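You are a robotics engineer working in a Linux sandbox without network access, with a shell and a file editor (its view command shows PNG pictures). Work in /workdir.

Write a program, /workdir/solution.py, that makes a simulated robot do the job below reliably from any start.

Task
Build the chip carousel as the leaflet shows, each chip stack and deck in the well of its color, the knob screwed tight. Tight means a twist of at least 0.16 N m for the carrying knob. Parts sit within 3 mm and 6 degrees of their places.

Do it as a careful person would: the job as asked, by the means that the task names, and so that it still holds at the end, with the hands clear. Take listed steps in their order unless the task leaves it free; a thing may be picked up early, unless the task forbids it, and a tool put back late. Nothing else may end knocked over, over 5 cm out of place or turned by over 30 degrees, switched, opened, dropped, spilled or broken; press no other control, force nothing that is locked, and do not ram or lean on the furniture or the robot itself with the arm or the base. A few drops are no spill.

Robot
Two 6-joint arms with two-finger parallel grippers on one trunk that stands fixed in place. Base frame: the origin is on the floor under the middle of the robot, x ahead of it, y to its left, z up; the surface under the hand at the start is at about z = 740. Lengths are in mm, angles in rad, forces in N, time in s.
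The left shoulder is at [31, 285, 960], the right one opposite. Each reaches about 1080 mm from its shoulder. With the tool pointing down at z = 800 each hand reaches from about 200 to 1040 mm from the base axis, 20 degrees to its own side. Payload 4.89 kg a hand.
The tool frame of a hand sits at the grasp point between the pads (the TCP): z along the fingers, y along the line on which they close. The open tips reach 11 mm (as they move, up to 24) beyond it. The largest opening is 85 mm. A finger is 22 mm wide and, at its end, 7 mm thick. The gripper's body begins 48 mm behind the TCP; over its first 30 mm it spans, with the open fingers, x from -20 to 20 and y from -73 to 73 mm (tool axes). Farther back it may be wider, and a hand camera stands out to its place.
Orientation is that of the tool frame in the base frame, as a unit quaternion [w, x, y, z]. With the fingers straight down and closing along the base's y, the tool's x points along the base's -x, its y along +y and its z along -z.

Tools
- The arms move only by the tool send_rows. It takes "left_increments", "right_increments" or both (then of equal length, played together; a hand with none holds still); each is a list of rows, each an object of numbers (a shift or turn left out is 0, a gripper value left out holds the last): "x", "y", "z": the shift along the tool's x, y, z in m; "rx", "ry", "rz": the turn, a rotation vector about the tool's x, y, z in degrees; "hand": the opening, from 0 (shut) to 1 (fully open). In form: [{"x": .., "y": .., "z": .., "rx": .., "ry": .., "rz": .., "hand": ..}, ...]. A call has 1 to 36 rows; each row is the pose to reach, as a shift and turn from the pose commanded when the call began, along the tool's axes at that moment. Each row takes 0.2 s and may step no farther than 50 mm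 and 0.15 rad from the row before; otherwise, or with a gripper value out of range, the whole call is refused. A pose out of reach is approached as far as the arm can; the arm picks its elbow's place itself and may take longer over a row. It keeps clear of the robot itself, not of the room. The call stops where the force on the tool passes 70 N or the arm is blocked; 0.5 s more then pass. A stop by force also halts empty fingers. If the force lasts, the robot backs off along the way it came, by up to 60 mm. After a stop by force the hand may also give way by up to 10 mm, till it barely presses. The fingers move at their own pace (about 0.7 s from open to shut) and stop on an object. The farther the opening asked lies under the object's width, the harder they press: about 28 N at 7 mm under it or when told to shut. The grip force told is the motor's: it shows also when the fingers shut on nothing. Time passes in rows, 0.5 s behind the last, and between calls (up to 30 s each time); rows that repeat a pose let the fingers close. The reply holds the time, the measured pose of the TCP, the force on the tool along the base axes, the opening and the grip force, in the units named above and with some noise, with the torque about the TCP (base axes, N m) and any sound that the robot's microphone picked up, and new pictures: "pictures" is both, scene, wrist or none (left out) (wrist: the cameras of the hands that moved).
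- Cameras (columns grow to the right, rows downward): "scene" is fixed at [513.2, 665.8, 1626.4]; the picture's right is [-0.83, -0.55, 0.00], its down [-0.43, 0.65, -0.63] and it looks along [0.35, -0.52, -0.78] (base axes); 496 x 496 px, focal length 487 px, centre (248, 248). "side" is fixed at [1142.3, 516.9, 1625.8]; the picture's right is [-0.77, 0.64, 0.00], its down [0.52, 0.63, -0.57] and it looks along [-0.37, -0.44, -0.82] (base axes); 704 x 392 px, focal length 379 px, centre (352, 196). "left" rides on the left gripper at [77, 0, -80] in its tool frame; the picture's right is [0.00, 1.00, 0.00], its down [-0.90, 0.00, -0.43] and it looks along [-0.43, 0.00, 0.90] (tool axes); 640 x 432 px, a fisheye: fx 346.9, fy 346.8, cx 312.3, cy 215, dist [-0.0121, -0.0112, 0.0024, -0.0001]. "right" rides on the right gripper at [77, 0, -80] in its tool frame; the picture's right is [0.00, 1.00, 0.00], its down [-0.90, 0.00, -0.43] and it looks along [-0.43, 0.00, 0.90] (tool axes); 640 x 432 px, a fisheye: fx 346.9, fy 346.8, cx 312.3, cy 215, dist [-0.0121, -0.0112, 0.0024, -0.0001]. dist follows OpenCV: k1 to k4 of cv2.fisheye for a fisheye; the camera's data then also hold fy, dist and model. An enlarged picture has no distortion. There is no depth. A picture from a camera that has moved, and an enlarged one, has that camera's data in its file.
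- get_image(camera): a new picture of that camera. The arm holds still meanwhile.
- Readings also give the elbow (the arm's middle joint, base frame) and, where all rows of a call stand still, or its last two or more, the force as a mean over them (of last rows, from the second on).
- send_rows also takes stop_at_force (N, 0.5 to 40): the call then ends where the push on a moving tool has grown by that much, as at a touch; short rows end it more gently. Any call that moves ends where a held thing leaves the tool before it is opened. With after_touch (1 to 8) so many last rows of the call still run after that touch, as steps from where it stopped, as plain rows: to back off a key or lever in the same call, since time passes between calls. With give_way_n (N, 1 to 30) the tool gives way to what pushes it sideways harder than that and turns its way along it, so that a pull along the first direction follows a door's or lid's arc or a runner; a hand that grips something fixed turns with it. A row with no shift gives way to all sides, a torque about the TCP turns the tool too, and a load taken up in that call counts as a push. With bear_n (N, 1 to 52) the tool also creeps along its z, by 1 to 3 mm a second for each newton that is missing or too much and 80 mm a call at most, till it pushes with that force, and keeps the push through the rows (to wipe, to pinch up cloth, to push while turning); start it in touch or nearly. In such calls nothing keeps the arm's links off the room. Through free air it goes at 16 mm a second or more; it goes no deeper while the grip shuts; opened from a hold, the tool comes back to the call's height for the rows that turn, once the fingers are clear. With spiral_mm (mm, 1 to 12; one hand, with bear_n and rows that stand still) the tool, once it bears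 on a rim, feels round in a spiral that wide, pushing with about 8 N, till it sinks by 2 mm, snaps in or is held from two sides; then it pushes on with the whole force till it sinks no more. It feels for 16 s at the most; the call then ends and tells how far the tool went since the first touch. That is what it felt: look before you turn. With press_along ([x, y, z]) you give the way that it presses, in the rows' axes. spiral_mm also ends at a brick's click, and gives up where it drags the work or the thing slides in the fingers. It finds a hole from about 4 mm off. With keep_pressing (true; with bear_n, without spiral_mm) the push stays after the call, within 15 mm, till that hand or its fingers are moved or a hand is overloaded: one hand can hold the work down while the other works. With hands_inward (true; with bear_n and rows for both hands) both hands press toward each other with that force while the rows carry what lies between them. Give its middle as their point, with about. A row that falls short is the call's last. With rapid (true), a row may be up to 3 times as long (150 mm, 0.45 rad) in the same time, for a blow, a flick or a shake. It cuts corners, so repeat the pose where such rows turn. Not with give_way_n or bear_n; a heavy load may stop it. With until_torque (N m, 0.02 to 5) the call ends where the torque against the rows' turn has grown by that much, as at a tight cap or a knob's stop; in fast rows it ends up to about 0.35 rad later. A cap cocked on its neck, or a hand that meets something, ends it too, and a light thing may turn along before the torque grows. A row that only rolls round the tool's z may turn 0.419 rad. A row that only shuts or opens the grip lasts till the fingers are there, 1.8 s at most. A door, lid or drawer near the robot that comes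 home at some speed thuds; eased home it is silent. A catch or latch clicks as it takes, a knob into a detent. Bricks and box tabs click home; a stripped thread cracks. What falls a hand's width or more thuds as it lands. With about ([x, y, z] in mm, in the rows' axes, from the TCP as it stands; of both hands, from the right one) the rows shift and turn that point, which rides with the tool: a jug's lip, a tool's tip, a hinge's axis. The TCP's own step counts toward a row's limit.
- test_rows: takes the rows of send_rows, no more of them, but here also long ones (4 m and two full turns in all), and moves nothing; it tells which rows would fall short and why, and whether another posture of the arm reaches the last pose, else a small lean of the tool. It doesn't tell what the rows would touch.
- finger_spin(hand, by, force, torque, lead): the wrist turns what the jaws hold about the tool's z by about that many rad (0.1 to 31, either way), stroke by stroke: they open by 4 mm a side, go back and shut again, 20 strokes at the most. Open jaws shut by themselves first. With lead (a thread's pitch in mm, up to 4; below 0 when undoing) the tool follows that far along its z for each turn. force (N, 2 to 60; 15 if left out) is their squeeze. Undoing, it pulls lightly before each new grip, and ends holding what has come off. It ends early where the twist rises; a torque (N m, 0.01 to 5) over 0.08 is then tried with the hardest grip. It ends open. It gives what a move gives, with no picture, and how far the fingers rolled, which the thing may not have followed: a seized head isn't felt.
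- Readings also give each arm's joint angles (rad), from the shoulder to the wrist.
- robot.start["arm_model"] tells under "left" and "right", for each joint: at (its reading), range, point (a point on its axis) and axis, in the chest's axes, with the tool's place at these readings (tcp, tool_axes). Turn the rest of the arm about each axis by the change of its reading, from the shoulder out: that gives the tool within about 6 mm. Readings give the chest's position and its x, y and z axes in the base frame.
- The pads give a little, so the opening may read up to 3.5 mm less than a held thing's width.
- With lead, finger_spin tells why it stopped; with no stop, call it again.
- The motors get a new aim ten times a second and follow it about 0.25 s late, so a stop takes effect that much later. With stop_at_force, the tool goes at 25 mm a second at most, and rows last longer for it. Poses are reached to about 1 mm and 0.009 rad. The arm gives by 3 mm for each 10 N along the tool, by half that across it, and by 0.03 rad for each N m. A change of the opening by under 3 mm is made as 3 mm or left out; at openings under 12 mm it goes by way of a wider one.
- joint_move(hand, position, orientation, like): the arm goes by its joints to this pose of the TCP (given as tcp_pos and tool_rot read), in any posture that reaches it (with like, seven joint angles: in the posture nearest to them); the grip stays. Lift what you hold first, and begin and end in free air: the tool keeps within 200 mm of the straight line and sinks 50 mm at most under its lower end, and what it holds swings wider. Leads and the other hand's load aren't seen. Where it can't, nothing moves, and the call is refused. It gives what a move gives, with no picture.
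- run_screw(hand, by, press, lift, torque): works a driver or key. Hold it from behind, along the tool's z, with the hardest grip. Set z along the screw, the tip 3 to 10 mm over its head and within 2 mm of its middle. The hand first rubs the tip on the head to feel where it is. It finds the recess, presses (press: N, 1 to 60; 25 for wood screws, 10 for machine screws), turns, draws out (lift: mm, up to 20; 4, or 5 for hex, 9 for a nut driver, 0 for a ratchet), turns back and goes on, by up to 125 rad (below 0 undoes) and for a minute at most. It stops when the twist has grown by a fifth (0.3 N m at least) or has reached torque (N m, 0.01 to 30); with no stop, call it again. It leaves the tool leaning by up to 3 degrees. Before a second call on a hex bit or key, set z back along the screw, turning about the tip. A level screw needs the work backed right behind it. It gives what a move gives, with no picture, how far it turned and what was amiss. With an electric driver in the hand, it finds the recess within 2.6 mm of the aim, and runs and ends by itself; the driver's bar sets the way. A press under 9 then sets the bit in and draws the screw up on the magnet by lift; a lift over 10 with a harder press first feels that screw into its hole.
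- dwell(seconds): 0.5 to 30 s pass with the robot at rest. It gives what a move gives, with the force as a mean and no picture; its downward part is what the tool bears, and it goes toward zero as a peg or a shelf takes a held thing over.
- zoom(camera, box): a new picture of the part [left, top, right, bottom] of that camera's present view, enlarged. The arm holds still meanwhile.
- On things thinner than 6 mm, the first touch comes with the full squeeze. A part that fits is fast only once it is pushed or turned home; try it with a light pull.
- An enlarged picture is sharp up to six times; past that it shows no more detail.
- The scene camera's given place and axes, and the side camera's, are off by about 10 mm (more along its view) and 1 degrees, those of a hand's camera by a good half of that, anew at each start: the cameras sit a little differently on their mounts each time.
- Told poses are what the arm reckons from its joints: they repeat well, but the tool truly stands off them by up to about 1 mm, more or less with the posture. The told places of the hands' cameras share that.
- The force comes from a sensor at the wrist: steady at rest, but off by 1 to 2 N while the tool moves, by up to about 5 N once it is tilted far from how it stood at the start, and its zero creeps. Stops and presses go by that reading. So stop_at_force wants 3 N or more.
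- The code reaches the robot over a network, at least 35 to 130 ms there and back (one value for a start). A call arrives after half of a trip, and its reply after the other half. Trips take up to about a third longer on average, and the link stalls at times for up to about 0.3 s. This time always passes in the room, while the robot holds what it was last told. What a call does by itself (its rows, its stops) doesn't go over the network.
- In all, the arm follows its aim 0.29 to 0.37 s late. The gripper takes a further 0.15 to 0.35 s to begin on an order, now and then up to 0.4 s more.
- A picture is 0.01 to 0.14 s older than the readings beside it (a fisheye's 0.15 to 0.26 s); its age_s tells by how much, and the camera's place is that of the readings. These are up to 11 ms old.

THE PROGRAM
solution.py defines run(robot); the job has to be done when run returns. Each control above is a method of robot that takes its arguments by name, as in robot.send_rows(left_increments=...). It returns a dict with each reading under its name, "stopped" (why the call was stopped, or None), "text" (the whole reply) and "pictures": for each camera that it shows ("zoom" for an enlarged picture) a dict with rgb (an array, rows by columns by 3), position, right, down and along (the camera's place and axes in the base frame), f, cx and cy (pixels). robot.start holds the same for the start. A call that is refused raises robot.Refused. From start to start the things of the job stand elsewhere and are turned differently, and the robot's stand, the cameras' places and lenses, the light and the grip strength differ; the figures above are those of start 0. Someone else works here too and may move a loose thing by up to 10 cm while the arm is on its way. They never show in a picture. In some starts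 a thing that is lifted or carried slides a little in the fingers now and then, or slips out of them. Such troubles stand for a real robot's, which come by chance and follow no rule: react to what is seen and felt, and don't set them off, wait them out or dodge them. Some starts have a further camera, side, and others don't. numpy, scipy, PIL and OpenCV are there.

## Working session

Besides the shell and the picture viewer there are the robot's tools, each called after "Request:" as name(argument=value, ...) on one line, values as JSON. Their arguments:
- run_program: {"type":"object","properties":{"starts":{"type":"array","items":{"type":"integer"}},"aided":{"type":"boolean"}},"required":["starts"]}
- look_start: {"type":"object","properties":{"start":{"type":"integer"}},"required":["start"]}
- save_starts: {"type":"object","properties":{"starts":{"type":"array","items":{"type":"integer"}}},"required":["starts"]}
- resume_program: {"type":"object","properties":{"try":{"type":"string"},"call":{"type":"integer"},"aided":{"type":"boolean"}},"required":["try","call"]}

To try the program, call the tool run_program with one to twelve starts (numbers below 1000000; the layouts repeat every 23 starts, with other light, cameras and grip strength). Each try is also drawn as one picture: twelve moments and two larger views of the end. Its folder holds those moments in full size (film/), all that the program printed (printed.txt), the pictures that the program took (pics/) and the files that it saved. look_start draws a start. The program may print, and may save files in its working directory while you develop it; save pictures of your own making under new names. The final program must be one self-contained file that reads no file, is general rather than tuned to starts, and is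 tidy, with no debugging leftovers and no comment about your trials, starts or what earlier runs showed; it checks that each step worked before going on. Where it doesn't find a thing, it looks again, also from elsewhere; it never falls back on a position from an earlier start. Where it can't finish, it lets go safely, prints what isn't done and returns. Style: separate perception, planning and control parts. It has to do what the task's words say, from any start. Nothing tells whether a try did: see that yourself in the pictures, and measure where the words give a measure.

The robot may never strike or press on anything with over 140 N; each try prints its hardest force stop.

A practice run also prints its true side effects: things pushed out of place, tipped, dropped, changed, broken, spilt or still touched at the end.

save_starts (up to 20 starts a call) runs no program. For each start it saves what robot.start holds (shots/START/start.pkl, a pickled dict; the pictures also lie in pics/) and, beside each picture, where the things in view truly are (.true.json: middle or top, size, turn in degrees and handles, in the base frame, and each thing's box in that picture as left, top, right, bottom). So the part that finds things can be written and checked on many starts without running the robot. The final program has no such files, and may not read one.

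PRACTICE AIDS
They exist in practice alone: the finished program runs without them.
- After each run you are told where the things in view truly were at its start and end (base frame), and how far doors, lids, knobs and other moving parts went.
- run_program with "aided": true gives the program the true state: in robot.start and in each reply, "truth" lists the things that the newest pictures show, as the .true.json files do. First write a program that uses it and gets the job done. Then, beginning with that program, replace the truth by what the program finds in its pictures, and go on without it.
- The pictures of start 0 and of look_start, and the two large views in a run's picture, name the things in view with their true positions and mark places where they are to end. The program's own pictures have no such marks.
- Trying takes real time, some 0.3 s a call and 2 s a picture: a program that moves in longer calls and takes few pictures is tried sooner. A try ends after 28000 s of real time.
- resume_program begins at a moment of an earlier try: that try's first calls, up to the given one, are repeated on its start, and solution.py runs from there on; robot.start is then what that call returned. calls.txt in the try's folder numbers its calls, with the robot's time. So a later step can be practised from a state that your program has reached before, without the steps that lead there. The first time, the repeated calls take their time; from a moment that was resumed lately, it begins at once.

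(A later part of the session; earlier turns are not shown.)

```bash
cd /workdir; cat src/c2_find.py
```

```text
# A tone is a range of brightness, redness and blueness, each as a log ratio to the table round about.
TONES = {
    "red": ((-0.8, 0.14, -0.08), (1.0, 2.0, 0.4)),
    "blue": ((-0.7, -0.6, 0.19), (1.0, -0.05, 1.0)),
    "green": ((-0.9, -1.0, -0.35), (0.5, -0.09, 0.08)),
    "yellow": ((-0.5, -0.06, -1.5), (1.0, 0.12, -0.12)),
    "white": ((-0.3, -0.1, 0.07), (1.0, 0.04, 0.22)),
    "black": ((-3.0, -0.08, -0.05), (-0.28, 0.08, 0.2)),
    "gold": ((-0.7, 0.09, -1.5), (0.6, 0.35, -0.3)),
    "brown": ((-3.0, 0.12, -0.5), (-0.35, 0.7, 0.05)),
    "light": ((0.12, -0.06, -0.03), (1.0, 0.04, 0.1)),
    "paper": ((0.0, -0.06, -0.06), (1.0, 0.06, 0.08)),
    "plain": ((-0.3, -0.05, -0.05), (0.15, 0.05, 0.05)),
    "dark": ((-3.0, -2.0, -2.0), (-0.4, 2.0, 2.0)),
}
# The way in which each well's colour differs from the drum's wood, in redness and blueness.
WELL_HUES = {"white": (-0.4, 0.3), "red": (1.0, 0.1), "blue": (-0.4, 1.0), "green": (-1.0, -0.2),
             "yellow": (0.0, -1.0), "black": (0.0, 0.0)}
WORK_AREA = np.array([[330.0, -600.0], [1200.0, 780.0]])


def tints(view):
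    """Brightness, redness and blueness of each pixel, against the bare table near it."""
    def split(log):
        return np.stack([log.max(axis=-1), log[..., 0] - log[..., 1], log[..., 2] - log[..., 1]], axis=-1)

    rgb = cv2.GaussianBlur(view.rgb.astype(np.float32), (0, 0), 0.8)
    spots = grid(np.arange(450, 1000, 12.0), np.arange(-450, 650, 12.0), [TABLE_Z])
    spots = spots[view.shows(spots)]
    shown = sample(rgb, view.project(spots)) if len(spots) > 50 else rgb[::8, ::8].reshape(-1, 3)
    log = np.log(rgb / np.percentile(shown, 60, axis=0).astype(np.float32) + 0.08) - math.log(1.08)
    log = np.where(rgb > 247, log.max(axis=-1, keepdims=True), log)  # a clipped channel is brighter than it reads
    small, table = cv2.resize(log, None, fx=0.125, fy=0.125, interpolation=cv2.INTER_AREA), 0.0
    for limit, width in ((0.45, 8), (0.2, 5), (0.12, 4)):
        bare = (np.abs(split(small - table)) < [limit, 0.05, 0.06]).all(axis=-1).astype(np.float32)
        table = (cv2.GaussianBlur(small * bare[..., None], (0, 0), width)
                 / (cv2.GaussianBlur(bare, (0, 0), width)[..., None] + 1e-3))
    return split(log - cv2.resize(np.maximum(table, -0.25), tuple(view.size)))


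class ToneMap:
    """Where a view shows each tone, and which of its pixels count: not the fingers', nor those of masked solids."""

    def __init__(self, view, masked=()):
        self.view, values = view, tints(view)
        self.shows = {name: cv2.GaussianBlur(cv2.inRange(values, *span).astype(np.float32) / 255, (0, 0), 1.3)
                      for name, span in TONES.items()}
        self.shows.update(redness=values[..., 1], blueness=values[..., 2])
        self.counts = np.pad(np.ones(view.size[::-1] - 4, np.uint8), 2)
        self.mask([*view.fingers, *masked])

    def mask(self, solids):
        for solid in solids:
            local = carry(inverse(self.view.camera), solid.skin(max(solid.half) / 3))
            if (local[:, 2] > 5).any():
                outline = cv2.convexHull(np.rint(self.view.pixels_of(local[local[:, 2] > 5])).astype(np.int32))
                cv2.fillConvexPoly(self.counts, outline, 0)

    def lookup(self, points):
        """The points' pixels as flat indices, and how much each counts."""
        u, v = np.moveaxis(np.clip(self.view.project(points) + 0.5, 0, self.view.size - 1).astype(np.int32), -1, 0)
        way = (self.view.eye - points).astype(np.float32)
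        return v * int(self.view.size[0]) + u, self.counts[v, u] * np.minimum(350.0 ** 2 / dot(way, way), 1.5)


def tone_share(maps, tone, points):
    """How much the views, taken together, show a tone at each point."""
    seen = [(m.shows[tone], *m.lookup(points)) for m in maps]
    return sum(image.take(at) * weight for image, at, weight in seen) / (sum(s[2] for s in seen) + 0.1)


class Overhead:
    """The views' tones laid onto level planes, so that a part can be tried at all spots of an area at once."""

    def __init__(self, maps, part, area):
        self.maps, self.part, self.cell = maps, part, float(np.clip(part.shape.radius / 8, 4, 8))
        self.margin = int(max(np.linalg.norm(p.points, axis=1).max() for p in part.shape.patches) / self.cell) + 2
        self.counts = ((area[1] - area[0]) / self.cell).astype(int) + 1
        axes = [low + self.cell * np.arange(-self.margin, n + self.margin) for low, n in zip(area[0], self.counts)]
        self.plane = grid(*axes, [TABLE_Z]).reshape(len(axes[0]), -1, 3)
        self.spots = self.window(self.plane, 0, 0).reshape(-1, 3)
        self.ways = [unit(m.view.eye - self.plane - 30 * UP).astype(np.float32) for m in maps]
        self.levels, self.layers = {}, {}

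    def window(self, layer, x, y):
        return layer[self.margin + x:, self.margin + y:][:self.counts[0], :self.counts[1]]

    def layer(self, tone, z, normal):
        """Weighted hits of a tone, and the weights, for a surface with that normal all over a level plane."""
        if z not in self.levels:
            self.levels[z] = [m.lookup(self.plane + z * self.cell * UP) for m in self.maps]
        if (tone, z, normal) not in self.layers:
            hits = weights = 0
            for tones, way, (at, weight) in zip(self.maps, self.ways, self.levels[z]):
                if any(normal):
                    weight = weight * np.clip(way @ (3 * unit(np.float32(normal))) - 0.5, 0, 1)
                hits, weights = hits + weight * tones.shows[tone].take(at), weights + weight
            self.layers[tone, z, normal] = np.stack([hits, weights], axis=-1)
        return self.layers[tone, z, normal]

    def likeness(self, attitude):
        """From 0 to 1 at each spot: how well the views agree with the part's patches, the part so posed there."""
        logs = []
        for patch in self.part.shape.patches:
            cells = np.rint(carry(attitude, patch.points) / self.cell).astype(int)
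            normals = np.rint(1.2 * patch.normals @ attitude[:3, :3].T).astype(int)
            sums = sum(self.window(self.layer(self.part.tone_of(patch), z, tuple(normal)), x, y)
                       for (x, y, z), normal in zip(cells, normals) if normal[2] >= 0) / len(cells)
            hits = sums[..., 0] if patch.wanted else sums[..., 1] - sums[..., 0]
            logs.append(np.log(np.maximum(hits, 0) / (sums[..., 1] + 0.03) + 0.01))
        return np.exp(np.mean(logs, axis=0)).ravel()


def turned_rests(shape, coarseness=1):
    """The resting attitudes, each turned to all the headings that look different."""
    step = coarseness * math.radians(np.clip(900 / shape.radius, 5, 15))
    return [pose(yawed(yaw)) @ rest for rest in shape.rests for yaw in
            ([0.0] if shape.is_round and abs(rest[2, 2]) > 0.99 else np.arange(0, shape.period, step))]


def search(maps, part, attitudes, solids, area=WORK_AREA):
    """The likeliest poses of a part in an area, best first, each with its likeness; none lies in the solids."""
    overhead, shape, found = Overhead(maps, part, area), part.shape, []
    core = np.vstack([shape.middle, (shape.middle + 3 * shape.skin[::len(shape.skin) // 12]) / 4])
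    scores = np.array([overhead.likeness(attitude) for attitude in attitudes])
    axes = np.array(attitudes)[:, :3, 2]
    for _ in range(150):
        attitude, spot = np.unravel_index(scores.argmax(), scores.shape)
        frame, score = shifted(attitudes[attitude], overhead.spots[spot]), scores[attitude, spot]
        if len(found) == 4 or score < 0.3:
            break
        is_free = all(solid.distance(carry(frame, core)).min() > -2 for solid in solids)
        found += [(frame, score)] * is_free
        near = np.linalg.norm(overhead.spots - overhead.spots[spot], axis=1) < (25 if is_free else 10)
        scores[np.ix_(axes @ axes[attitude] > 0.8, near)] = 0
    return found


def turned_by_colour(maps, frame):
    """The drum's pose, turned so that its wells' colours lie where the views show them."""
    frames = frame @ pose(yawed(np.radians(np.arange(0, 360, 3))))
    scores = 0
    for colour, at in WELLS.items():
        points = carry(frames, np.vstack([ring(8) * r + [*at, z] for r, z in ((6, 20), (14, 30))]))
        hues = [tone_share(maps, hue, points).mean(axis=1) for hue in ("redness", "blueness")]
        scores += np.dot(WELL_HUES[colour], hues)
    return frames[scores.argmax()]


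def label_lead(view, frame):
    """Above 0 where a stack's label reads upright in its frame: of the two lines, the upper is the longer."""
    eye = carry(inverse(frame), [view.eye])[0]
    around = ring(240, math.atan2(eye[1], eye[0]) - np.pi / 3)[:80] * 19.95
    points = carry(frame, np.vstack([around + z * UP for z in (2, 3, 4, 5, 6, -2, -3, -4, -5, -6, 11, -11)]))
    if not view.shows(points).all():
        return 0.0
    tone = sample(view.tone, view.project(points)).sum(axis=-1).reshape(12, 80)
    ink = np.maximum(0.97 - tone[:10] / tone[10:].min(axis=0), 0).reshape(2, 5, 80).mean(axis=1)
    upper, lower = sum(np.roll(ink, k, axis=1) for k in range(22)).min(axis=1) / (22 * ink.mean() + 1e-6)
    return upper - lower


def identify(maps, part, solids, area=WORK_AREA):
    """The part's pose in an area where both its tones and its edges bear it out, or None."""
    shape, best, best_merit = part.shape, None, 0.0
    found = search(maps, part, turned_rests(shape), solids, area)
    for frame, score in [f for f in found if f[1] > max(0.55, 0.8 * found[0][1])]:
        for seat in [at for member, at in getattr(shape, "members", [(shape, pose())]) if member is DRUM]:
            frame = turned_by_colour(maps, frame @ seat) @ inverse(seat)
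        points = carry(frame, shape.skin[::len(shape.skin) // 20])
        views = sorted((m.view for m in maps),
                       key=lambda v: -v.shows(points, solids).mean() / np.linalg.norm(v.eye - points[0]))[:2]
        frame, support, count = fit_pose(views, shape, on_table(shape, frame, 4, min(0.12, 8 / shape.radius)), solids)
        merit = score * support * (1.15 if frame[2, 2] > 0.9 and shape is KNOB else 1.0)
        if support > 0.25 and count > 20 and merit > best_merit:
            best, best_merit = frame, merit
    return best


def identify_all(maps, scene, parts):
    """Set the poses of those of the parts that the views show; the plainest come first and explain the rest."""
    order = [DRUM, scene.carousel.shape, LEAFLET, COVER, DECK, STACK, RACE, KNOB]
    for tones in maps:
        tones.mask(scene.leaflet.solids)
    for part in sorted(parts, key=lambda part: order.index(part.shape)):
        part.frame = identify(maps, part, scene.solids(part))
        for tones in maps if part is scene.leaflet else ():
            tones.mask(part.solids)


def best_fit(fits):
    """Of fits in the order of their likelihood, the first, unless a later one is clearly better borne out."""
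    best = fits[0]
    for fit in fits[1:]:
        if fit[2] > 0.6 * fits[0][2] and fit[1] > best[1] + 0.06:
            best = fit
    return best


def fit_resting(view, shape, guess, shift, blockers, any_attitude=False):
    """Fit a part on the table to a close-up: near the guess, else farther off, else lying another way."""
    def fit(frame, shift):
        return fit_pose([view], shape, on_table(shape, frame, shift, min(0.025, 1.5 / shape.radius) * shift), blockers)

    middle = carry(guess, [shape.middle])[0]
    rests = turned_rests(shape, 2) if any_attitude and len(shape.rests) > 1 else []
    others = [guess] + [shifted(rest, middle - carry(rest, [shape.middle])[0]) for rest in rests]
    return best_fit([fit(guess, shift)] + [fit(fit(frame, 9.0)[0], 1.5) for frame in others])


def fit_held(view, shape, hold):
    """Fit a part between the fingers to a close-up: as it was held, else after a slide."""
    def fit(frame, shift):
        return fit_pose([view], shape, in_hand(view.tool, frame, shift))

    guess = view.tool @ hold
    slides = [fit(shifted(guess, -drop * UP), shift)[0] for drop, shift in ((4, 2.5), (8, 2.5), (4, 5.0), (4, 12.0))]
    return best_fit([fit(guess, 1.5)] + [fit(frame, 1.0) for frame in slides])


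def fit_seated(view, shape, guess, blockers):
    """Fit a part that should sit at a place on the carousel, which may have been dragged a little."""
    def fit(frame, shift):
        spread = [shift, shift, 1.0, 0.02, 0.02, 0.04 * (shape is DRUM)]
        return fit_pose([view], shape, Freedom(frame, pose(place=carry(frame, [shape.middle])[0]), spread), blockers)

    return best_fit([fit(guess, 1.5), fit(fit(guess, 4.0)[0], 1.0)])


def is_gone(view, part, blockers):
    """Whether a picture shows well the place of a part, but not the part."""
    way = view.eye - part.middle
    if np.linalg.norm(way) > 400 or unit(way)[2] < 0.45 or view.shows(part.outline, blockers).mean() < 0.8:
        return False
    return fit_pose([view], part.shape, on_table(part.shape, part.frame, 3.0), blockers)[1] < 0.3
```

```bash
cd /workdir; cat src/d1_kinematics.py src/d2_plan.py
```

```text
# ======================================================================================================
# Planning
# ======================================================================================================

class Arm:
    """One arm's kinematics in its elbow-up posture; the link lengths come from the robot's own model."""

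    JOINTS = [0, 1, 3, 4, 5, 6]
    LEAST_BEND = 0.16

    def __init__(self, side, start):
        model = start["arm_model"][side]
        point, axis = np.array(model["point"]), np.array(model["axis"])
        self.side, self.sign = side, -np.sign(axis[0][2])
        self.base = point[0] + start["chest position"]
        across = axis[1]

        def length(a, b):
            return np.linalg.norm((a - b) - across * np.dot(a - b, across))

        self.upper, self.fore = length(point[3], point[1]), length(point[4], point[3])
        self.wrist = abs(np.dot(point[6] - point[5], axis[5]))
        self.offset = abs(np.dot(point[5] - point[0], across))
        self.hand = np.dot(model["tcp"] - point[5], model["tool_axes"][2])
        self.low, self.high = np.array(model["range"])[self.JOINTS].T + [[0.04], [-0.04]]
        self.low[2], self.low[4] = self.LEAST_BEND, 0.35
        self.high[4] = np.pi - 0.35

    def solve(self, tools):
        """Joint angles for tool poses, and whether each pose is within reach and range."""
        x, z = tools[..., :3, 0], tools[..., :3, 2]
        centre = tools[..., :3, 3] - self.hand * z - self.base
        flat = np.maximum(np.hypot(centre[..., 0], centre[..., 1]), self.offset)
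        heading = np.arctan2(centre[..., 1], centre[..., 0]) + self.sign * np.arcsin(self.offset / flat)
        ahead = np.stack([np.cos(heading), np.sin(heading), 0 * heading], axis=-1)
        across = np.cross(UP, ahead)
        link = unit(np.cross(z, across))
        out, up = dot(centre - self.wrist * link, ahead), (centre - self.wrist * link)[..., 2]
        cosine = (out ** 2 + up ** 2 - self.upper ** 2 - self.fore ** 2) / (2 * self.upper * self.fore)
        elbow = np.arccos(np.clip(cosine, -1, 1))
        shoulder = np.arctan2(out, up) - np.arctan2(self.fore * np.sin(elbow), self.upper + self.fore * np.cos(elbow))
        pitch = np.arctan2(-link[..., 2], dot(link, ahead))
        joints = np.stack([-self.sign * heading, shoulder, elbow, shoulder + elbow - pitch,
                           np.pi / 2 + self.sign * np.arcsin(np.clip(dot(z, across), -1, 1)),
                           self.sign * np.arctan2(dot(x, np.cross(z, link)), -dot(x, link))], axis=-1)
        return joints, ((joints >= self.low) & (joints <= self.high)).all(axis=-1)

    def forward(self, joints):
        """Tool poses for joint angles, and points along the arm from the elbow to the wrist's centre."""
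        q = [joints[..., i, None] for i in range(6)]
        ahead = np.concatenate([np.cos(q[0]), -self.sign * np.sin(q[0]), 0 * q[0]], axis=-1)
        across = np.cross(UP, ahead)
        elbow = self.base + self.upper * (np.sin(q[1]) * ahead + np.cos(q[1]) * UP)
        wrist = elbow + self.fore * (np.sin(q[1] + q[2]) * ahead + np.cos(q[1] + q[2]) * UP)
        link = np.cos(q[1] + q[2] - q[3]) * ahead - np.sin(q[1] + q[2] - q[3]) * UP
        knee = wrist - self.sign * self.offset * across
        centre = knee + self.wrist * link
        z = np.sin(q[4]) * np.cross(across, link) - self.sign * np.cos(q[4]) * across
        x = self.sign * np.sin(q[5]) * np.cross(z, link) - np.cos(q[5]) * link
        tools = pose(np.stack([x, np.cross(z, x), z], axis=-1), centre + self.hand * z)
        points = [elbow + (wrist - elbow) * t for t in (0, 0.25, 0.5, 0.75, 1)]
        return tools, np.stack(points + [(wrist + knee) / 2, knee, (knee + centre) / 2, centre], axis=-2)


AMPLE_ROOM = 30.0
SIDES = {"left": 1, "right": -1}
PARKED = {side: pose(yawed(0.3 * sign) @ TOOL_DOWN, [450, 500 * sign, 1080]) for side, sign in SIDES.items()}
TILTS = np.radians([0] + [s * t for t in (10, 20, 30, 35, 40, 45, 50, 55, 60, 65) for s in (-1, 1)])


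def least_gap(points, radii, solids):
    """For each row of points with radii, the least distance from the solids, up to AMPLE_ROOM."""
    gaps = np.full(len(points), AMPLE_ROOM)
    low, high = (points - radii[:, None]).min(axis=1), (points + radii[:, None]).max(axis=1)
    for solid in solids:
        rows = np.flatnonzero(((low < solid.bounds[1] + gaps[:, None]) & (high > solid.bounds[0] - gaps[:, None])).all(axis=1))
        row, column = np.nonzero(points[rows, :, 2] - radii < solid.bounds[1][2] + AMPLE_ROOM)
        np.minimum.at(gaps, rows[row], solid.distance(points[rows[row], column]) - radii[column])
    return gaps


def tilt_of(tools):
    return np.arccos(np.clip(-tools[..., 2, 2], -1, 1))


def strain(joints):
    """A cost that grows as a posture nears full stretch, a flat wrist or the end of the hand's roll."""
    return (4 * np.maximum(0.7 - joints[..., 2], 0) ** 2 + 0.3 * (joints[..., 4] - np.pi / 2) ** 2
            + 0.03 * joints[..., 5] ** 2 + 2 * np.maximum(np.abs(joints[..., 5]) - 2.5, 0) ** 2)


class Reach:
    """Where an arm can go among solids, with its fingers so far open and a load given as points in the tool frame."""

    LINK_RADII = np.array([65.0] * 5 + [60.0] * 4)

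    def __init__(self, arm, solids, opening, load=np.zeros((0, 3))):
        self.arm, self.solids = arm, solids
        self.body = np.vstack([hand_points(round(opening)), np.c_[load, np.zeros(len(load))]])

    def room(self, joints):
        """For each posture, the least distance from the solids and that from the table."""
        tools, links = self.arm.forward(joints)
        points = np.concatenate([carry(tools, self.body[:, :3]), links], axis=1)
        radii = np.r_[self.body[:, 3], self.LINK_RADII]
        return least_gap(points, radii, self.solids), (points[..., 2] - radii).min(axis=1) - TABLE_Z

    def room_above(self, tools, rise):
        """The least room from the solids on the way straight up from each pose; below 0 where that is barred."""
        room = np.full(len(tools), AMPLE_ROOM)
        for share in (0.0, 1.0, 0.5, 0.25, 0.75):
            joints, is_reached = self.arm.solve(shifted(tools, np.multiply.outer(share * rise, UP)))
            room[~is_reached] = -1
            rows = np.flatnonzero(room > 0)
            gaps, heights = self.room(joints[rows])
            room[rows] = np.where(heights > 0.5, np.minimum(room[rows], gaps), -1)
        return room

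    def between(self, stops):
        """Postures on straight lines in joint space through the stops, in steps that one row may take."""
        path = []
        for a, b in zip(stops, stops[1:]):
            tools = self.arm.forward(np.linspace(a, b, 21))[0]
            steps = inverse(tools[:-1]) @ tools[1:]
            size = max(np.linalg.norm(steps[:, :3, 3], axis=1).max() / 36,
                       np.linalg.norm(turn_vector(steps[:, :3, :3]), axis=1).max() / 0.12)
            path += list(np.linspace(a, b, int(20 * size) + 2)[1:])

    def route(self, start, goal):
        """Tool poses that lead clear of everything from the start to the goal, by a low way if there is one."""
        ends, is_reached = self.arm.solve(np.array([start, goal]))
        if not is_reached[1]:
            return None
        room_at_ends = np.minimum(*self.room(ends))
        lowest = min(start[2, 3], goal[2, 3])
        for (margin, gain), pull, rise in itertools.product(((20.0, 0.15), (9.0, 0.02)), (0.0, 0.15, 0.4, 0.7),
                                                            (None, 25, 60, 100, 150, 210, 280, 350)):
            vias = np.array([start, goal])
            vias[:, 2, 3] = np.maximum(vias[:, 2, 3], lowest + (rise or 0))
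            vias[:, :2, 3] += pull * (self.arm.base[:2] + [420, 0] - vias[:, :2, 3])
            joints, is_reached = self.arm.solve(vias)
            if rise is None or is_reached.all():
                path = self.between([ends[0], *([] if rise is None else joints), ends[1]])
                probes = np.vstack([path, (np.vstack([ends[:1], path[:-1]]) + path) / 2])
                away = np.linalg.norm(self.arm.forward(probes)[0][:, None, :3, 3] - [start[:3, 3], goal[:3, 3]], axis=-1)
                wanted = np.minimum((room_at_ends - 1.0 + gain * away).min(axis=1), margin)
                if (np.minimum(*self.room(probes)) >= wanted).all():
                    return self.arm.forward(path)[0]
        return None


def arm_solids(arm, tool):
    """Boxes round an arm that stands still."""
    links = arm.forward(arm.solve(tool)[0])[1]
    return [box(point - 75, point + 75) for point in links] + [box([-70, -80, -200], [100, 80, 25]).moved(tool)]


def survey_poses(side, turns):
    """Tool poses from which a hand sees its half of the table; they differ with the number of earlier surveys."""
    inner, outer = {"left": (150, 450), "right": (0, -250)}[side]
    heading, shift = [(0.0, 0), (0.45, -70), (-0.45, 70)][turns % 3]
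    return [pose(yawed(heading) @ turn(-tilt * Y_AXIS) @ TOOL_DOWN, [x, y + shift, 1070])
            for x, y, tilt in ((560, inner, 0), (790, inner, 0.2), (790, outer, 0.2), (560, outer, 0))]


def camera_poses(target, distances, leans, headings):
    """Tool poses whose camera looks at the target; lean is the angle of its line of sight from straight down."""
    distance, lean, heading = grid(distances, leans, headings).T
    pitch = math.acos(CAMERA_MOUNT[2, 2]) - 0.12 - lean
    tools = pose(yawed(heading) @ turn(np.outer(pitch, Y_AXIS)) @ TOOL_DOWN)
    sight = (yawed(heading) @ turn(np.outer(-lean, Y_AXIS)))[:, :, 2]
    return shifted(tools, target + distance[:, None] * sight - tools[:, :3, :3] @ CAMERA_MOUNT[:3, 3]), distance, lean


def sidelong_poses(now, target):
    """Tool poses round a point that lean as the present one does, for a look past a load."""
    offsets = grid(np.arange(-330, 331, 55), np.arange(-330, 331, 55), [0, 60]) + [*target[:2], now[2, 3]]
    return pose((yawed(np.array([-0.8, 0.0, 0.8])) @ now[:3, :3])[:, None], offsets).reshape(-1, 4, 4)


def share_in_sight(tool, points, solids):
    """The share of the points that a hand's camera would show."""
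    camera = tool @ CAMERA_MOUNT
    local = carry(inverse(camera), points)
    is_seen = (np.abs(np.arctan2(local[:, :2], local[:, 2:])) < [0.8, 0.55]).all(axis=1)
    for solid in solids:
        is_seen &= ~solid.hides(camera[:3, 3], points)
    return is_seen.mean()


def viewpoint(reach, now, tools, costs, points, blockers, riding, avoid=()):
    """Of the tool poses, a clear one near the present that shows the points well; riding solids move with the tool.
    Returns it with its cost, or None."""
    joints, is_reached = reach.arm.solve(tools)
    costs = costs + strain(joints) + 0.25 * np.linalg.norm(joints - reach.arm.solve(now)[0], axis=1)
    for tool in avoid:
        costs += 2.0 * (np.linalg.norm(tools[:, :3, 3] - tool[:3, 3], axis=1) < 170)
    rows = np.flatnonzero(is_reached)
    rows = rows[np.minimum(*reach.room(joints[rows])) > 22]
    best = None
    for row in rows[np.argsort(costs[rows])]:
        if best and costs[row] > best[1]:
            break
        hidden = 1 - share_in_sight(tools[row], points, blockers + [s.moved(tools[row]) for s in riding])
        if hidden < 0.8 and (not best or costs[row] + 4 * hidden < best[1]):
            best = tools[row], costs[row] + 4 * hidden
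    return best


def orbit(reach, target):
    """Clear tool poses that look at a point from sides as different as the arm allows."""
    tools, _, _ = camera_poses(target, [330.0], [0.25, 0.55, 0.8], np.arange(-np.pi, np.pi, 0.3))
    joints, is_reached = reach.arm.solve(tools)
    is_fit = is_reached & (strain(joints) < 1.0) & (np.minimum(*reach.room(joints)) > 25) & (tools[:, 2, 3] > TABLE_Z + 185)
    tools, joints = tools[is_fit], joints[is_fit]
    if len(tools) < 20:
        return []
    chosen = [int(joints[:, 5].argmin())]
    while len(chosen) < 6:
        unlike = np.linalg.norm((tools[:, None, :3, :3] - tools[chosen, :3, :3]) * [1, 1, 2], axis=(2, 3)).min(axis=1)
        chosen.append(int(unlike.argmax()))
    return list(tools[sorted(chosen, key=lambda i: joints[i, 5])])


def grasps(shape, frame):
    """Tool poses that hold a resting part, tilted about the closing axis; with each, its grip and a cost."""
    tools, grips, costs = [], [], []
    for rank, grip in enumerate(shape.grips):
        if grip.axis is None and abs(frame[2, 2]) > 0.95:
            axes = ring(24)
        else:
            axis = frame[:3, :3] @ (Y_AXIS if grip.axis is None else grip.axis)
            axes = np.outer([-1, 1], axis)[:2 * (abs(axis[2]) < 0.5)]
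        point = carry(frame, [grip.point])[0]
        overhang = np.linalg.norm((point - carry(frame, [shape.middle])[0])[:2])
        tips = np.vstack([grid([-11, 11], [-7 - width / 2, 7 + width / 2], [tip_reach(width)])
                          for width in (grip.width, open_for(grip.width))])
        floor = max(TABLE_Z + 1.5, frame[2, 3] + grip.floor if frame[2, 2] > 0.95 else 0)
        for axis in axes:
            down = unit(axis * axis[2] - UP)
            rotations = turn(np.outer(TILTS, axis)) @ np.stack([np.cross(axis, down), axis, down], axis=1)
            held = pose(rotations, point + rotations[:, :, 2] * (grip.depth - tip_reach(grip.width)))
            too_low = np.maximum(floor - carry(held, tips)[..., 2].min(axis=1), 0)
            tools += list(shifted(held, np.outer(too_low, down / down[2])))
            grips += [grip] * len(TILTS)
            costs += [0.05 * rank + overhang / 40 + 3 * axis[2] ** 2] * len(TILTS)
    return np.array(tools), grips, np.array(costs)


@dataclass
class Transfer:
    """One arm takes a part from the pose start, its tool at pick, and sets it to the pose end; the rises are
    those of the straight ways down to both."""
    side: str
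    grip: Grip
    start: np.ndarray
    pick: np.ndarray
    end: np.ndarray
    pick_rise: float
    end_rise: float
    cost: float
    is_final: bool = False


def open_for(width):
    """The opening in which the fingers pass by a part."""
    return min(width + 15.0, FULL_OPENING)


def fits_hand(shape, hold, width):
    """Whether a part so held is clear of the open hand, and of the links as the fingers shut."""
    points = carry(inverse(hold), hand_points(round(open_for(width)))[:, :3])
    return (least_gap(points[None], np.zeros(len(points)), shape.solids)[0] > 0.5
            and all(link.distance(carry(hold, shape.skin)).min() > 0 for link in inner_links(width)))


def transfers(arm, part, frame, ends, solids, entry, most_tilt, end_costs=0.0):
    """Ways in which an arm can move a part to one of the end poses, the best first, one for each end. On its way
    down to an end, the part's bottom starts above the height entry."""
    shape = part.shape
    picks, grips, costs = grasps(shape, frame)
    for setback in part.setbacks:
        is_alike = np.linalg.norm(picks[:, :3, :3] - setback.pick[:3, :3], axis=(1, 2)) < 0.4
        costs += 0.4 * (1 + is_alike) * [grip is setback.grip and arm.side == setback.side for grip in grips]
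    joints, is_reached = arm.solve(picks)
    widths = np.array([open_for(grip.width) for grip in grips])
    rises = np.maximum(shape.top(frame) + 55 - picks[:, 2, 3], 50)
    ends_rises = entry + 25 - shape.bottom(ends)
    starts = np.array([frame] * len(picks))
    if shape.is_round and abs(frame[2, 2]) > 0.95:  # it counts as turned with the hand, so that every grip can lay it down
        starts[:, :3, 0], starts[:, :3, 1] = np.cross(picks[:, :3, 1], frame[:3, 2]), picks[:, :3, 1]
    holds = inverse(starts) @ picks

    def room_cost(tools, rise, rows, wanted):
        room = np.zeros(len(tools))
        for width in np.unique(widths[rows]):
            alike = widths[rows] == width
            room[alike] = Reach(arm, solids, width).room_above(tools[alike], rise[alike])
        return np.where(room > 0.8, (1.2 * np.maximum(1 - room / wanted, 0)) ** 2, np.inf)

    places = ends[None] @ holds[:, None]
    rows = np.flatnonzero(is_reached & (tilt_of(places) < most_tilt + 0.01).any(axis=1))
    rows = rows[np.array([fits_hand(shape, inverse(holds[i]), grips[i].width) for i in rows], bool)]
    costs = costs[rows] + tilt_of(picks[rows]) ** 2 + strain(joints[rows]) + room_cost(picks[rows], rises[rows], rows, 14)
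    rows, costs = rows[costs < np.inf], costs[costs < np.inf]
    places = places[rows]
    joints, is_reached = arm.solve(places)
    totals = costs[:, None] + tilt_of(places) ** 2 + strain(joints) + end_costs
    totals[~is_reached | (tilt_of(places) > most_tilt + 0.01)] = np.inf
    row, end = np.unravel_index(np.argsort(totals, axis=None)[:np.isfinite(totals).sum()], totals.shape)
    firsts = np.sort(np.unique(np.round(places[row, end][:, :3].reshape(-1, 12) * 4), axis=0, return_index=True)[1])
    found = {}
    for start in range(0, min(len(firsts), 2400), 200):
        r, e = row[firsts[start:start + 200]], end[firsts[start:start + 200]]
        if found and totals[r[0], e[0]] > min(t.cost for t in found.values()):
            break
        for i, j, cost in zip(rows[r], e, totals[r, e] + room_cost(places[r, e], ends_rises[e], rows[r], 5 if entry > TABLE_Z + 100 else 14)):
            if cost < (found[j].cost if j in found else np.inf):
                found[j] = Transfer(arm.side, grips[i], starts[i], picks[i], ends[j], rises[i], ends_rises[j], cost)
    return sorted(found.values(), key=lambda transfer: transfer.cost)


def placement(reach, shape, hold, ends, entry, now, end_costs=0.0):
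    """Which of the end poses a hand with this hold on a part does best to take; None if it can take none."""
    tools = ends @ inverse(hold)
    room = reach.room_above(tools, entry + 15 - shape.bottom(ends))
    turning = np.linalg.norm(turn_vector(now[:3, :3].T @ tools[:, :3, :3]), axis=1)
    costs = strain(reach.arm.solve(tools)[0]) + tilt_of(tools) ** 2 + np.maximum(1 - room / 4, 0) ** 2 + turning + end_costs
    return int(np.where(room > 0, costs, np.inf).argmin()) if room.max() > 0 else None


def free_spots(outline, solids, radius, near):
    """Well spread spots inside an outline on the table with room for a part, each with a cost."""
    spots = grid(*(np.arange(low, high, 15.0) for low, high in zip(outline.min(axis=0), outline.max(axis=0))), [TABLE_Z + 3])
    spots = spots[[cv2.pointPolygonTest(outline, (float(x), float(y)), False) > 0 for x, y, _ in spots]]
    room = np.min([solid.distance(spots) for solid in solids], axis=0) - radius
    costs = np.where(room > 15, (np.maximum(90 - room, 0) / 60) ** 2 + np.linalg.norm(spots[:, :2] - near[:2], axis=1) / 800, np.inf)
    chosen, left = [], costs.copy()
    while len(chosen) < 14 and (not chosen or left.min() < np.inf):
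        chosen.append(left.argmin())
        left[np.linalg.norm(spots - spots[chosen[-1]], axis=1) < 70] = np.inf
    return spots[chosen] - 3 * UP, costs[chosen]


@dataclass
class Seat:
    """Where a part belongs on the carousel: its pose there, the turns about its axis that do as well, the height at
    which it meets the first guide on its way down, and how far the hand may lean as it sets it in."""
    frame: np.ndarray
    turns: int
    entry: float
    most_tilt: float

    def ends(self, carousel):
        return carousel @ self.frame @ pose(yawed(np.arange(self.turns) * 2 * np.pi / self.turns))


def seat_of(part):
    drum = FOOT_TOP + RACE_HEIGHT
    if part.shape is STACK:
        return Seat(pose(place=[*WELLS[part.colour], drum + WELL_FLOOR + 41.5]), 24, drum + WELL_RIM, 0.36)
    if part.shape is DECK:
        return Seat(pose(place=[*SLOTS[part.colour], drum + WELL_FLOOR + DECK_HALF[2]]), 2, drum + WELL_RIM, 0.4)
    height, most_tilt = {RACE: (FOOT_TOP, 1.15), DRUM: (drum, 0.4), COVER: (drum + TUBE_TOP, 0.8),
                         KNOB: (KNOB_SEAT, 0.0)}[part.shape]
    return Seat(pose(place=height * UP), 24, SPINDLE_TOP, most_tilt)


def equivalents(shape, frame):
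    """The poses that a resting part may as well be said to have, turned as its resting attitudes are. A round part
    that lies may also count as rolled, so that the hand leans round it; the plainest poses come first."""
    axis = frame[:3, 2]
    if shape.is_round and abs(axis[2]) < 0.95:
        across = unit(np.cross(UP, axis))
        level = pose(np.stack([np.cross(across, axis), across, axis], axis=1), frame[:3, 3])
        return [level @ pose(yawed(roll)) for roll in (0.0, -0.22, 0.22, -0.42, 0.42)]
    if shape is DECK:
        frames = [frame @ pose(np.diag(signs)) for signs in ((1, 1, 1), (1, -1, -1), (-1, 1, -1), (-1, -1, 1))]
        return [f for f in frames if (shape.rests[:, 2, :3] @ f[2, :3]).max() > 0.5][:1 if abs(axis[2]) > 0.9 else 2]
    return [frame]


class Planner:
    """Finds the next transfer on a part's way to its seat: straight there, or by way of the table."""

    STOP_COST, FAIR_COST = 0.8, 3.5

    def __init__(self, arms, outline):
        self.arms, self.outline = arms, outline
        self.parked = {arm.side: arm_solids(other, PARKED[other.side]) for arm, other in zip(arms, arms[::-1])}

    def options(self, part, frame, ends, solids, entry, most_tilt, end_costs, right_cost):
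        found = []
        for start in equivalents(part.shape, frame):
            if part.shape.is_round and any(transfer.cost < self.FAIR_COST for transfer in found):
                break
            found += [transfer for arm in self.arms if np.linalg.norm(frame[:2, 3] - arm.base[:2]) < 1170
                      for transfer in transfers(arm, part, start, ends, solids + self.parked[arm.side], entry, most_tilt,
                                                end_costs + right_cost * (arm.side == "right"))]
        return sorted(found, key=lambda transfer: transfer.cost)

    def to_seat(self, part, frame, carousel, solids):
        """The best transfer to the seat, if there is one. The left arm is preferred: it saves changing arms."""
        seat = seat_of(part)
        found = self.options(part, frame, seat.ends(carousel), solids, TABLE_Z + SPINDLE_TOP, seat.most_tilt, 0.0, 1.2)
        return [replace(transfer, is_final=True) for transfer in found[:1]]

    def table_ends(self, shape, rests, solids, near):
        """Poses on free spots of the table, each with a cost. A part is best laid with its top toward the robot."""
        radius = np.linalg.norm((carry(rests, shape.skin) - carry(rests, [shape.middle]))[..., :2], axis=-1).max()
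        spots, costs = free_spots(self.outline, solids, radius, near)
        attitudes = (pose(yawed(np.arange(24) * np.pi / 12))[:, None] @ rests).reshape(-1, 4, 4)
        ends = shifted(attitudes, spots[:, None]).reshape(-1, 4, 4)
        return ends, np.repeat(costs, len(attitudes)) + 0.8 * (ends[:, 0, 2] + 1 - ends[:, 2, 2])

    def to_table(self, part, frame, rests, solids, near):
        """Transfers to free spots, the best for each spot and attitude."""
        ends, costs = self.table_ends(part.shape, rests, solids, near)
        found = self.options(part, frame, ends, solids, TABLE_Z + 10, TILTS.max(), costs + self.STOP_COST, 0.2)
        return sorted({(*t.end[:2, 3].round(-1), t.end[2, 2].round()): t for t in found[::-1]}.values(), key=lambda t: t.cost)

    def aside(self, part, solids):
        """The best transfer to a free spot, or None."""
        return next(iter(self.to_table(part, part.frame, part.shape.rests, solids, part.middle)), None)

    def next_transfer(self, part, frame, carousel, solids, most_stops=2):
        """The first transfer of a cheap way to the seat, with the whole way's cost; None if there is no way."""
        ways = self.to_seat(part, frame, carousel, solids)
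        for stops in range(1, most_stops + 1):
            if ways and min(way.cost for way in ways) < 2.0 * stops:
                break
            for rest in part.shape.rests[:1] if stops == 1 else part.shape.rests[1:]:
                for first in self.to_table(part, frame, rest[None], solids, (frame + carousel)[:3, 3] / 2)[:4]:
                    if not ways or first.cost + 0.3 < min(way.cost for way in ways):
                        then = self.next_transfer(part, first.end, carousel, solids, stops - 1)
                        ways += [replace(first, cost=first.cost + then.cost)] if then else []
        return min(ways, key=lambda way: way.cost, default=None)
```

```bash
cd /workdir; cat src/e_control.py; cat dev/trace.py dev/inject.py
```

```text
# ======================================================================================================
# Control
# ======================================================================================================

class Trouble(Exception):
    """A step didn't work out; it may be tried again."""


class DeadEnd(Exception):
    """There is no way to go on."""


def straight(start, goal, step):
    """Poses on the straight line to the goal, at most a step apart."""
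    distance, angle = gap_between(start, goal)
    count = math.ceil(max(distance / step, angle / 0.08, 1))
    shares = np.arange(1, count + 1) / count
    return pose(start[:3, :3] @ turn(np.outer(shares, turn_vector(start[:3, :3].T @ goal[:3, :3]))),
                start[:3, 3] + np.outer(shares, goal[:3, 3] - start[:3, 3]))


class Hand:
    """One arm with its gripper and its camera. While it holds a part, hold is that part's pose in the tool frame."""

    MOST_ROWS, TOUCH, SQUEEZE = 36, 4.0, 9.0

    def __init__(self, robot, side, readings):
        self.robot, self.side, self.readings = robot, side, readings
        self.arm, self.mount = Arm(side, robot.start), Mount()
        self.part = self.hold = self.width = None

    def call(self, name, **arguments):
        reply = getattr(self.robot, name)(**arguments)
        self.readings.update(reply)
        return reply

    def reading(self, name):
        return np.array(self.readings[f"{self.side}_{name}"], float)

    @property
    def tool(self):
        w, *xyz = self.reading("tool_rot")
        return pose(Rotation.from_quat([*xyz, w]).as_matrix(), self.reading("tcp_pos"))

    @property
    def opening(self):
        return float(np.clip(self.reading("gripper_width"), 0, FULL_OPENING))

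    def over(self, end, height):
        """The tool's pose with the held part straight over an end pose, its bottom at a height."""
        return shifted(end @ inverse(self.hold), (height - self.part.shape.bottom(end)) * UP)

    def send(self, rows, **options):
        """Run rows; returns why they were stopped, or None."""
        stopped = self.call("send_rows", **{f"{self.side}_increments": rows}, **options)["stopped"]
        if self.part:
            self.part.frame = self.tool @ self.hold
        if self.part and self.opening < self.width - self.SQUEEZE / 2:
            self.part.lose()
            self.part = None
            raise Trouble("it slipped out of the fingers")
        return stopped

    def follow(self, tools, **options):
        """Move through the poses and come to rest; returns why the move was stopped, or None."""
        tools = np.concatenate([tools, tools[-1:], tools[-1:]])
        for batch in np.array_split(tools, math.ceil(len(tools) / self.MOST_ROWS)):
            steps = inverse(self.tool) @ batch
            values = np.c_[steps[:, :3, 3] / 1000, np.degrees(turn_vector(steps[:, :3, :3]))]
            stopped = self.send([dict(zip(("x", "y", "z", "rx", "ry", "rz"), row)) for row in values.tolist()], **options)
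            if stopped:
                return stopped
        return None

    def move(self, tools):
        """Move through free air."""
        stopped = self.follow(tools)
        if stopped or gap_between(self.tool, tools[-1])[0] > 8:
            raise Trouble(f"the {self.side} arm fell short of its goal ({stopped})")

    def glide(self, goal, step=20.0):
        self.move(straight(self.tool, goal, step))

    def feel_to(self, goal, step):
        """Move in a straight line, no farther than to a touch; returns whether there was one."""
        return bool(self.follow(straight(self.tool, goal, step), stop_at_force=self.TOUCH))

    def feel_for_hole(self):
        """Bear down and feel round in a spiral till the held part sinks."""
        self.send([{}] * 3, bear_n=8, spiral_mm=5, press_along=(-self.tool[2, :3]).tolist())

    def open_to(self, opening):
        self.part = None
        for _ in range(2):
            if abs(self.opening - opening) > 2.5:
                self.send([{"hand": min(opening / FULL_OPENING, 1.0)}])

    def grip(self, part, width):
        """Shut the fingers on a part, which they centre between them."""
        for _ in range(2):
            self.send([{"hand": (width - self.SQUEEZE) / FULL_OPENING}])
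        if not -4.0 < self.opening - width < 2.5:
            shut = self.opening
            self.open_to(open_for(max(width, shut)))
            part.lose()
            raise Trouble(f"the fingers shut to {shut:.0f} mm instead of {width:.0f} mm")
        self.part, self.width, self.hold = part, self.opening, inverse(self.tool) @ part.frame
        self.hold[1, 3] -= carry(self.hold, [part.shape.middle])[0, 1]

    def screw(self, pitch, torque):
        """Screw the held part down till it takes the torque. The fingers end open."""
        part, self.part = self.part, None
        for _ in range(6):
            stopped = self.call("finger_spin", hand=self.side, by=31, torque=torque, lead=pitch)["stopped"]
            if "rose to the torque" in (stopped or ""):
                return
            if self.opening < self.width - self.SQUEEZE / 2:
                part.lose()
                raise Trouble("it fell off the thread")
        raise DeadEnd(f"the {part.name} doesn't get tight")

    def picture(self):
        picture = self.call("get_image", camera=self.side)["pictures"][self.side]
        return View(picture, self.reading("tcp_pos"), self.opening, self.mount)

    def close_up(self, points):
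        """An enlarged picture of the points, or of as many as the camera has in view."""
        lens = View(self.robot.start["pictures"][self.side], np.zeros(3), self.opening, self.mount)
        pixels = np.clip(lens.pixels_of(carry(inverse(self.tool @ self.mount.frame), points)), 0, lens.size)
        half = np.clip(np.ptp(pixels, axis=0).max() * 0.55 + 12, 50, lens.size.min() / 2)
        middle = np.clip((pixels.min(axis=0) + pixels.max(axis=0)) / 2, half, lens.size - half)
        reply = self.call("zoom", camera=self.side, box=[int(edge) for edge in (*(middle - half), *(middle + half))])
        return View(reply["pictures"]["zoom"], self.reading("tcp_pos"), self.opening, self.mount)


# ---- dev trace (not part of the final program)
import time as _time, pickle as _pickle, sys as _sys, traceback as _tb
np.set_printoptions(precision=1, suppress=True, linewidth=200)
_log = open('trace.txt', 'w'); _S = dict(n=0, pic=0, truth=[], job=None)
def _p(*a): print(*a, file=_log, flush=True)
_NAMES = {id(v): k for k, v in dict(FOOT=FOOT, RACE=RACE, DRUM=DRUM, DECK=DECK, STACK=STACK, COVER=COVER, KNOB=KNOB, LEAF=LEAFLET).items()}
_call = Hand.call
def _traced_call(self, name, **k):
    try: r = _call(self, name, **k)
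    except Exception as e:
        _p('REFUSED', name, e); raise
    _S['n'] += 1
    if 'truth' in r and r.get('pictures'): _S['truth'] = r['truth']
    if name not in ('zoom', 'get_image'):
        rows = k.get(self.side + '_increments', [])
        o = {a: b for a, b in k.items() if 'increments' not in a}
        _p(f"  {_S['n']} t{r.get('time')} {self.side[0]} {name[:6]} n{len(rows)} {o or ''} at{self.tool[:3,3]} w{self.opening:.1f} F{self.reading('wrist_force')} T{self.reading('wrist_torque')*100}", (r['stopped'] or '').replace('the force on the tool changed by as much as was asked', 'TOUCH').split('; the commanded')[0])
        if name != 'send_rows' or 'spiral_mm' in k or 'until_torque' in k or 'sound' in r['text'] or 'heard' in r['text']:
            _p('    TEXT', ' | '.join(l for l in r['text'].split('\n') if not l.startswith(('left_', 'right_', 'chest', 'time'))))
    return r
Hand.call = _traced_call
_TN = dict(FOOT='carousel foot', RACE='ball race', DRUM='chip drum', DECK='card deck', STACK='chip stack', COVER='deck cover', KNOB='carrying knob')
def _logged(fn, who):
    def w(view, shape, guess, *a):
        t0 = _time.process_time(); f, s, c = fn(view, shape, guess, *a)
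        _note(who + ':' + _sys._getframe(1).f_code.co_name, [view], shape, view.tool @ guess if who == 'held' else guess, next((x for x in a if isinstance(x, list)), []), f, s, c)
        return f, s, c
    return w
fit_resting, fit_held, fit_seated = _logged(fit_resting, 'rest'), _logged(fit_held, 'held'), _logged(fit_seated, 'seat')
_gone = is_gone
def is_gone(view, part, blockers):
    if np.linalg.norm(part.middle - view.eye) > 400 or unit(view.eye - part.middle)[2] < .45 or view.shows(part.outline, blockers).mean() < 0.8: return False
    fake = shifted(part.frame, [30, 40, 0])
    f, s, c = fit_pose([view], part.shape, on_table(part.shape, part.frame, 3.0), blockers)
    _p(f'  GLANCE {part.name.replace(" ", "_")} {s:.2f} {c} {np.linalg.norm(part.middle - view.eye):.0f} fake {fit_pose([view], part.shape, on_table(part.shape, fake, 3.0), blockers)[1]:.2f}')
    r = _gone(view, part, blockers)
    if r: _note('gone', [view], part.shape, part.frame, blockers, f, s, c)
    return r
_identify = identify
def identify(maps, part, solids, *a):
    f = _identify(maps, part, solids, *a)
    if _sys._getframe(1).f_code.co_name == 'find':
        _p('  IDENTIFY', part.name, len(maps), None if f is None else (f[:3, 3], f[:3, 2]))
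        _note('find', [maps[-1].view], part.shape, pose() if f is None else f, solids, pose() if f is None else f, 0, 0)
    return f
def _note(who, views, shape, guess, blockers, f, s, c, past_fingers=False):
    v = views[0]; name = _NAMES.get(id(shape), 'ASM'); _S['pic'] += 1
    mid = carry(f, [shape.middle])[0]; d = mid - carry(guess, [shape.middle])[0]
    tr = ''
    cand = [t for t in _S['truth'] or [] if t['name'] == _TN.get(name, 'carousel foot')]
    if cand:
        t = min(cand, key=lambda t: np.linalg.norm(t['centre'] - mid)); tr = f"ERR{mid - t['centre']} tilt{t.get('tilt')}/{np.degrees(np.arccos(np.clip(f[2,2],-1,1))):.1f}"
    _p(f"  FIT#{_S['pic']} {who} {name} s{s:.2f} c{c} at{mid} d{d} r{np.degrees(turn_vector(f[:3,:3] @ guess[:3,:3].T))} {tr}")
    im = np.ascontiguousarray((255 * (v.rgb[:, :, ::-1] / 255.) ** .7).astype(np.uint8))
    sc = EdgeScan(v, shape, f, 1.5, blockers, past_fingers)
    if len(sc.points):
        sc.match(.4); ok = (np.abs(sc.found) < .7 + .35 / sc.mm) & (sc.weight > .3)
        for u, o in zip(sc.pixels, ok):
            if np.abs(u).max() < 5000: cv2.circle(im, (int(round(u[0] * 16)), int(round(u[1] * 16))), 22, (0, 255, 0) if o else (0, 0, 255), -1, cv2.LINE_AA, 4)
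    cv2.putText(im, f"#{_S['pic']} {name} {s:.2f}", (5, 25), 0, .8, (0, 255, 255), 2)
    cv2.imwrite(f"fit{_S['pic']:03d}.jpg", im)
    _S.setdefault('fits', []).append(dict(n=_S['pic'], who=who, name=name, jpg=cv2.imencode('.jpg', v.rgb, [1, 96])[1], tool=v.tool, mount=v.mount.frame, opening=v.opening, focus=v.focus, centre=v.centre, bend=v.bend,
        guess=guess, frame=f, support=s, members=[(_NAMES[id(m)], at) for m, at in getattr(shape, 'members', [])], blockers=[(b.frame, b.half, b.is_round) for b in blockers], truth=_S['truth']))
def _wrap(cls, name, show=None):
    fn = getattr(cls, name)
    def w(self, *a, **k):
        t0 = _time.process_time()
        quiet = name == 'next_transfer' and _sys._getframe(1).f_code.co_name == 'next_transfer'
        if not quiet: _p(name.upper(), *[getattr(x, 'name', getattr(x, 'side', '')) for x in a])
        try: r = fn(self, *a, **k)
        except Trouble as e:
            _p('!!', name, e); raise
        if show and not quiet: _p('   ->', show(self, r), f'{_time.process_time() - t0:.1f}s')
        return r
    setattr(cls, name, w)
for _n in ('pick', 'set_down', 'set_in', 'install', 'inspect', 'find', 'back_off', 'screw'): _wrap(Job, _n)
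_wrap(Job, 'calibrate', lambda j, r: (r, [np.r_[(inverse(CAMERA_MOUNT) @ h.mount.frame)[:3, 3], 1000 * turn_vector((inverse(CAMERA_MOUNT) @ h.mount.frame)[:3, :3])] for h in j.hands.values()]))
_wrap(Job, 'take_stock', lambda j, r: ' '.join(f'{p.name}{p.middle}{p.frame[2,2]:.0f}' for p in j.scene.parts if p.frame is not None))
_wrap(Planner, 'next_transfer', lambda j, t: t and f'{t.side} final={t.is_final} cost{t.cost:.1f} w{t.grip.width} g{t.grip.point} tilt{np.degrees(tilt_of(t.pick)):.0f}/{np.degrees(tilt_of(t.end @ inverse(t.start) @ t.pick)):.0f} to{t.end[:3,3]}')
_run = run
def run(robot):
    try: _run(robot)
    except Exception:
        print(_tb.format_exc()[-900:])
    _pickle.dump(_S.get('fits', []), open('fits.pkl', 'wb'))
    print('calls', _S['n'], 'cpu', round(_time.process_time()))


# ---- dev fault injection (not part of the final program)
_F = dict(rng=None, armed=None, done=set(), shift=None)
_RATE = {'RACE': .4, 'DRUM': .3, 'DECK': .35, 'STACK': .2, 'COVER': .5, 'KNOB': .6}
_grip, _follow, _line_up = Hand.grip, Hand.follow, Job.line_up
def _rng(hand):
    if _F['rng'] is None: _F['rng'] = np.random.default_rng(int(abs(hand.robot.start['left_tcp_pos'][0] * 1000 + hand.robot.start['pictures']['left']['f'] * 1e4)) + _SEED)
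    return _F['rng']
def _grip2(self, part, width):
    _grip(self, part, width); r = _rng(self); _F['armed'] = None
    if part.name not in _F['done'] and r.random() < _RATE[_NAMES[id(part.shape)]]:
        _F['done'].add(part.name); _F['armed'] = [int(r.random() < .6), int(r.integers(3, 8))]
def _follow2(self, tools, **o):
    a = _F['armed']
    if a and self.part and not o:
        if a[0] > 0: a[0] -= 1
        else:
            _F['armed'] = None; batch = tools[:a[1]]; steps = inverse(self.tool) @ batch
            rows = [dict(zip(("x", "y", "z", "rx", "ry", "rz"), row)) for row in np.c_[steps[:, :3, 3] / 1000, np.degrees(turn_vector(steps[:, :3, :3]))].tolist()]
            for row in rows[-3:]: row['hand'] = min((self.width + 10) / 85, 1)
            part = self.part; self.send(rows); self.part = None; part.lose()
            print(f'INJECT {part.name} after {len(rows)} rows at {part.last_at}'); _p('INJECT', part.name, part.last_at)
            raise Trouble('dropped')
    return _follow(self, tools, **o)
def _line_up2(self, hand, end):
    r = _rng(hand)
    if _F['shift'] is None: _F['shift'] = int(r.integers(1, 11))
    if len(self.scene.loose) == _F['shift']:
        _F['shift'] = -1; d = yawed(r.random() * 6.3)[:, 0] * r.uniform(30, 95)
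        self.scene.carousel.frame = shifted(self.scene.carousel.frame, d) @ pose(yawed(r.uniform(-.4, .4))); end = shifted(end, d)
        print('INJECT carousel', d, hand.part.name); _p('INJECT carousel', d)
    return _line_up(self, hand, end)
Hand.grip, Hand.follow, Job.line_up = _grip2, _follow2, _line_up2
```

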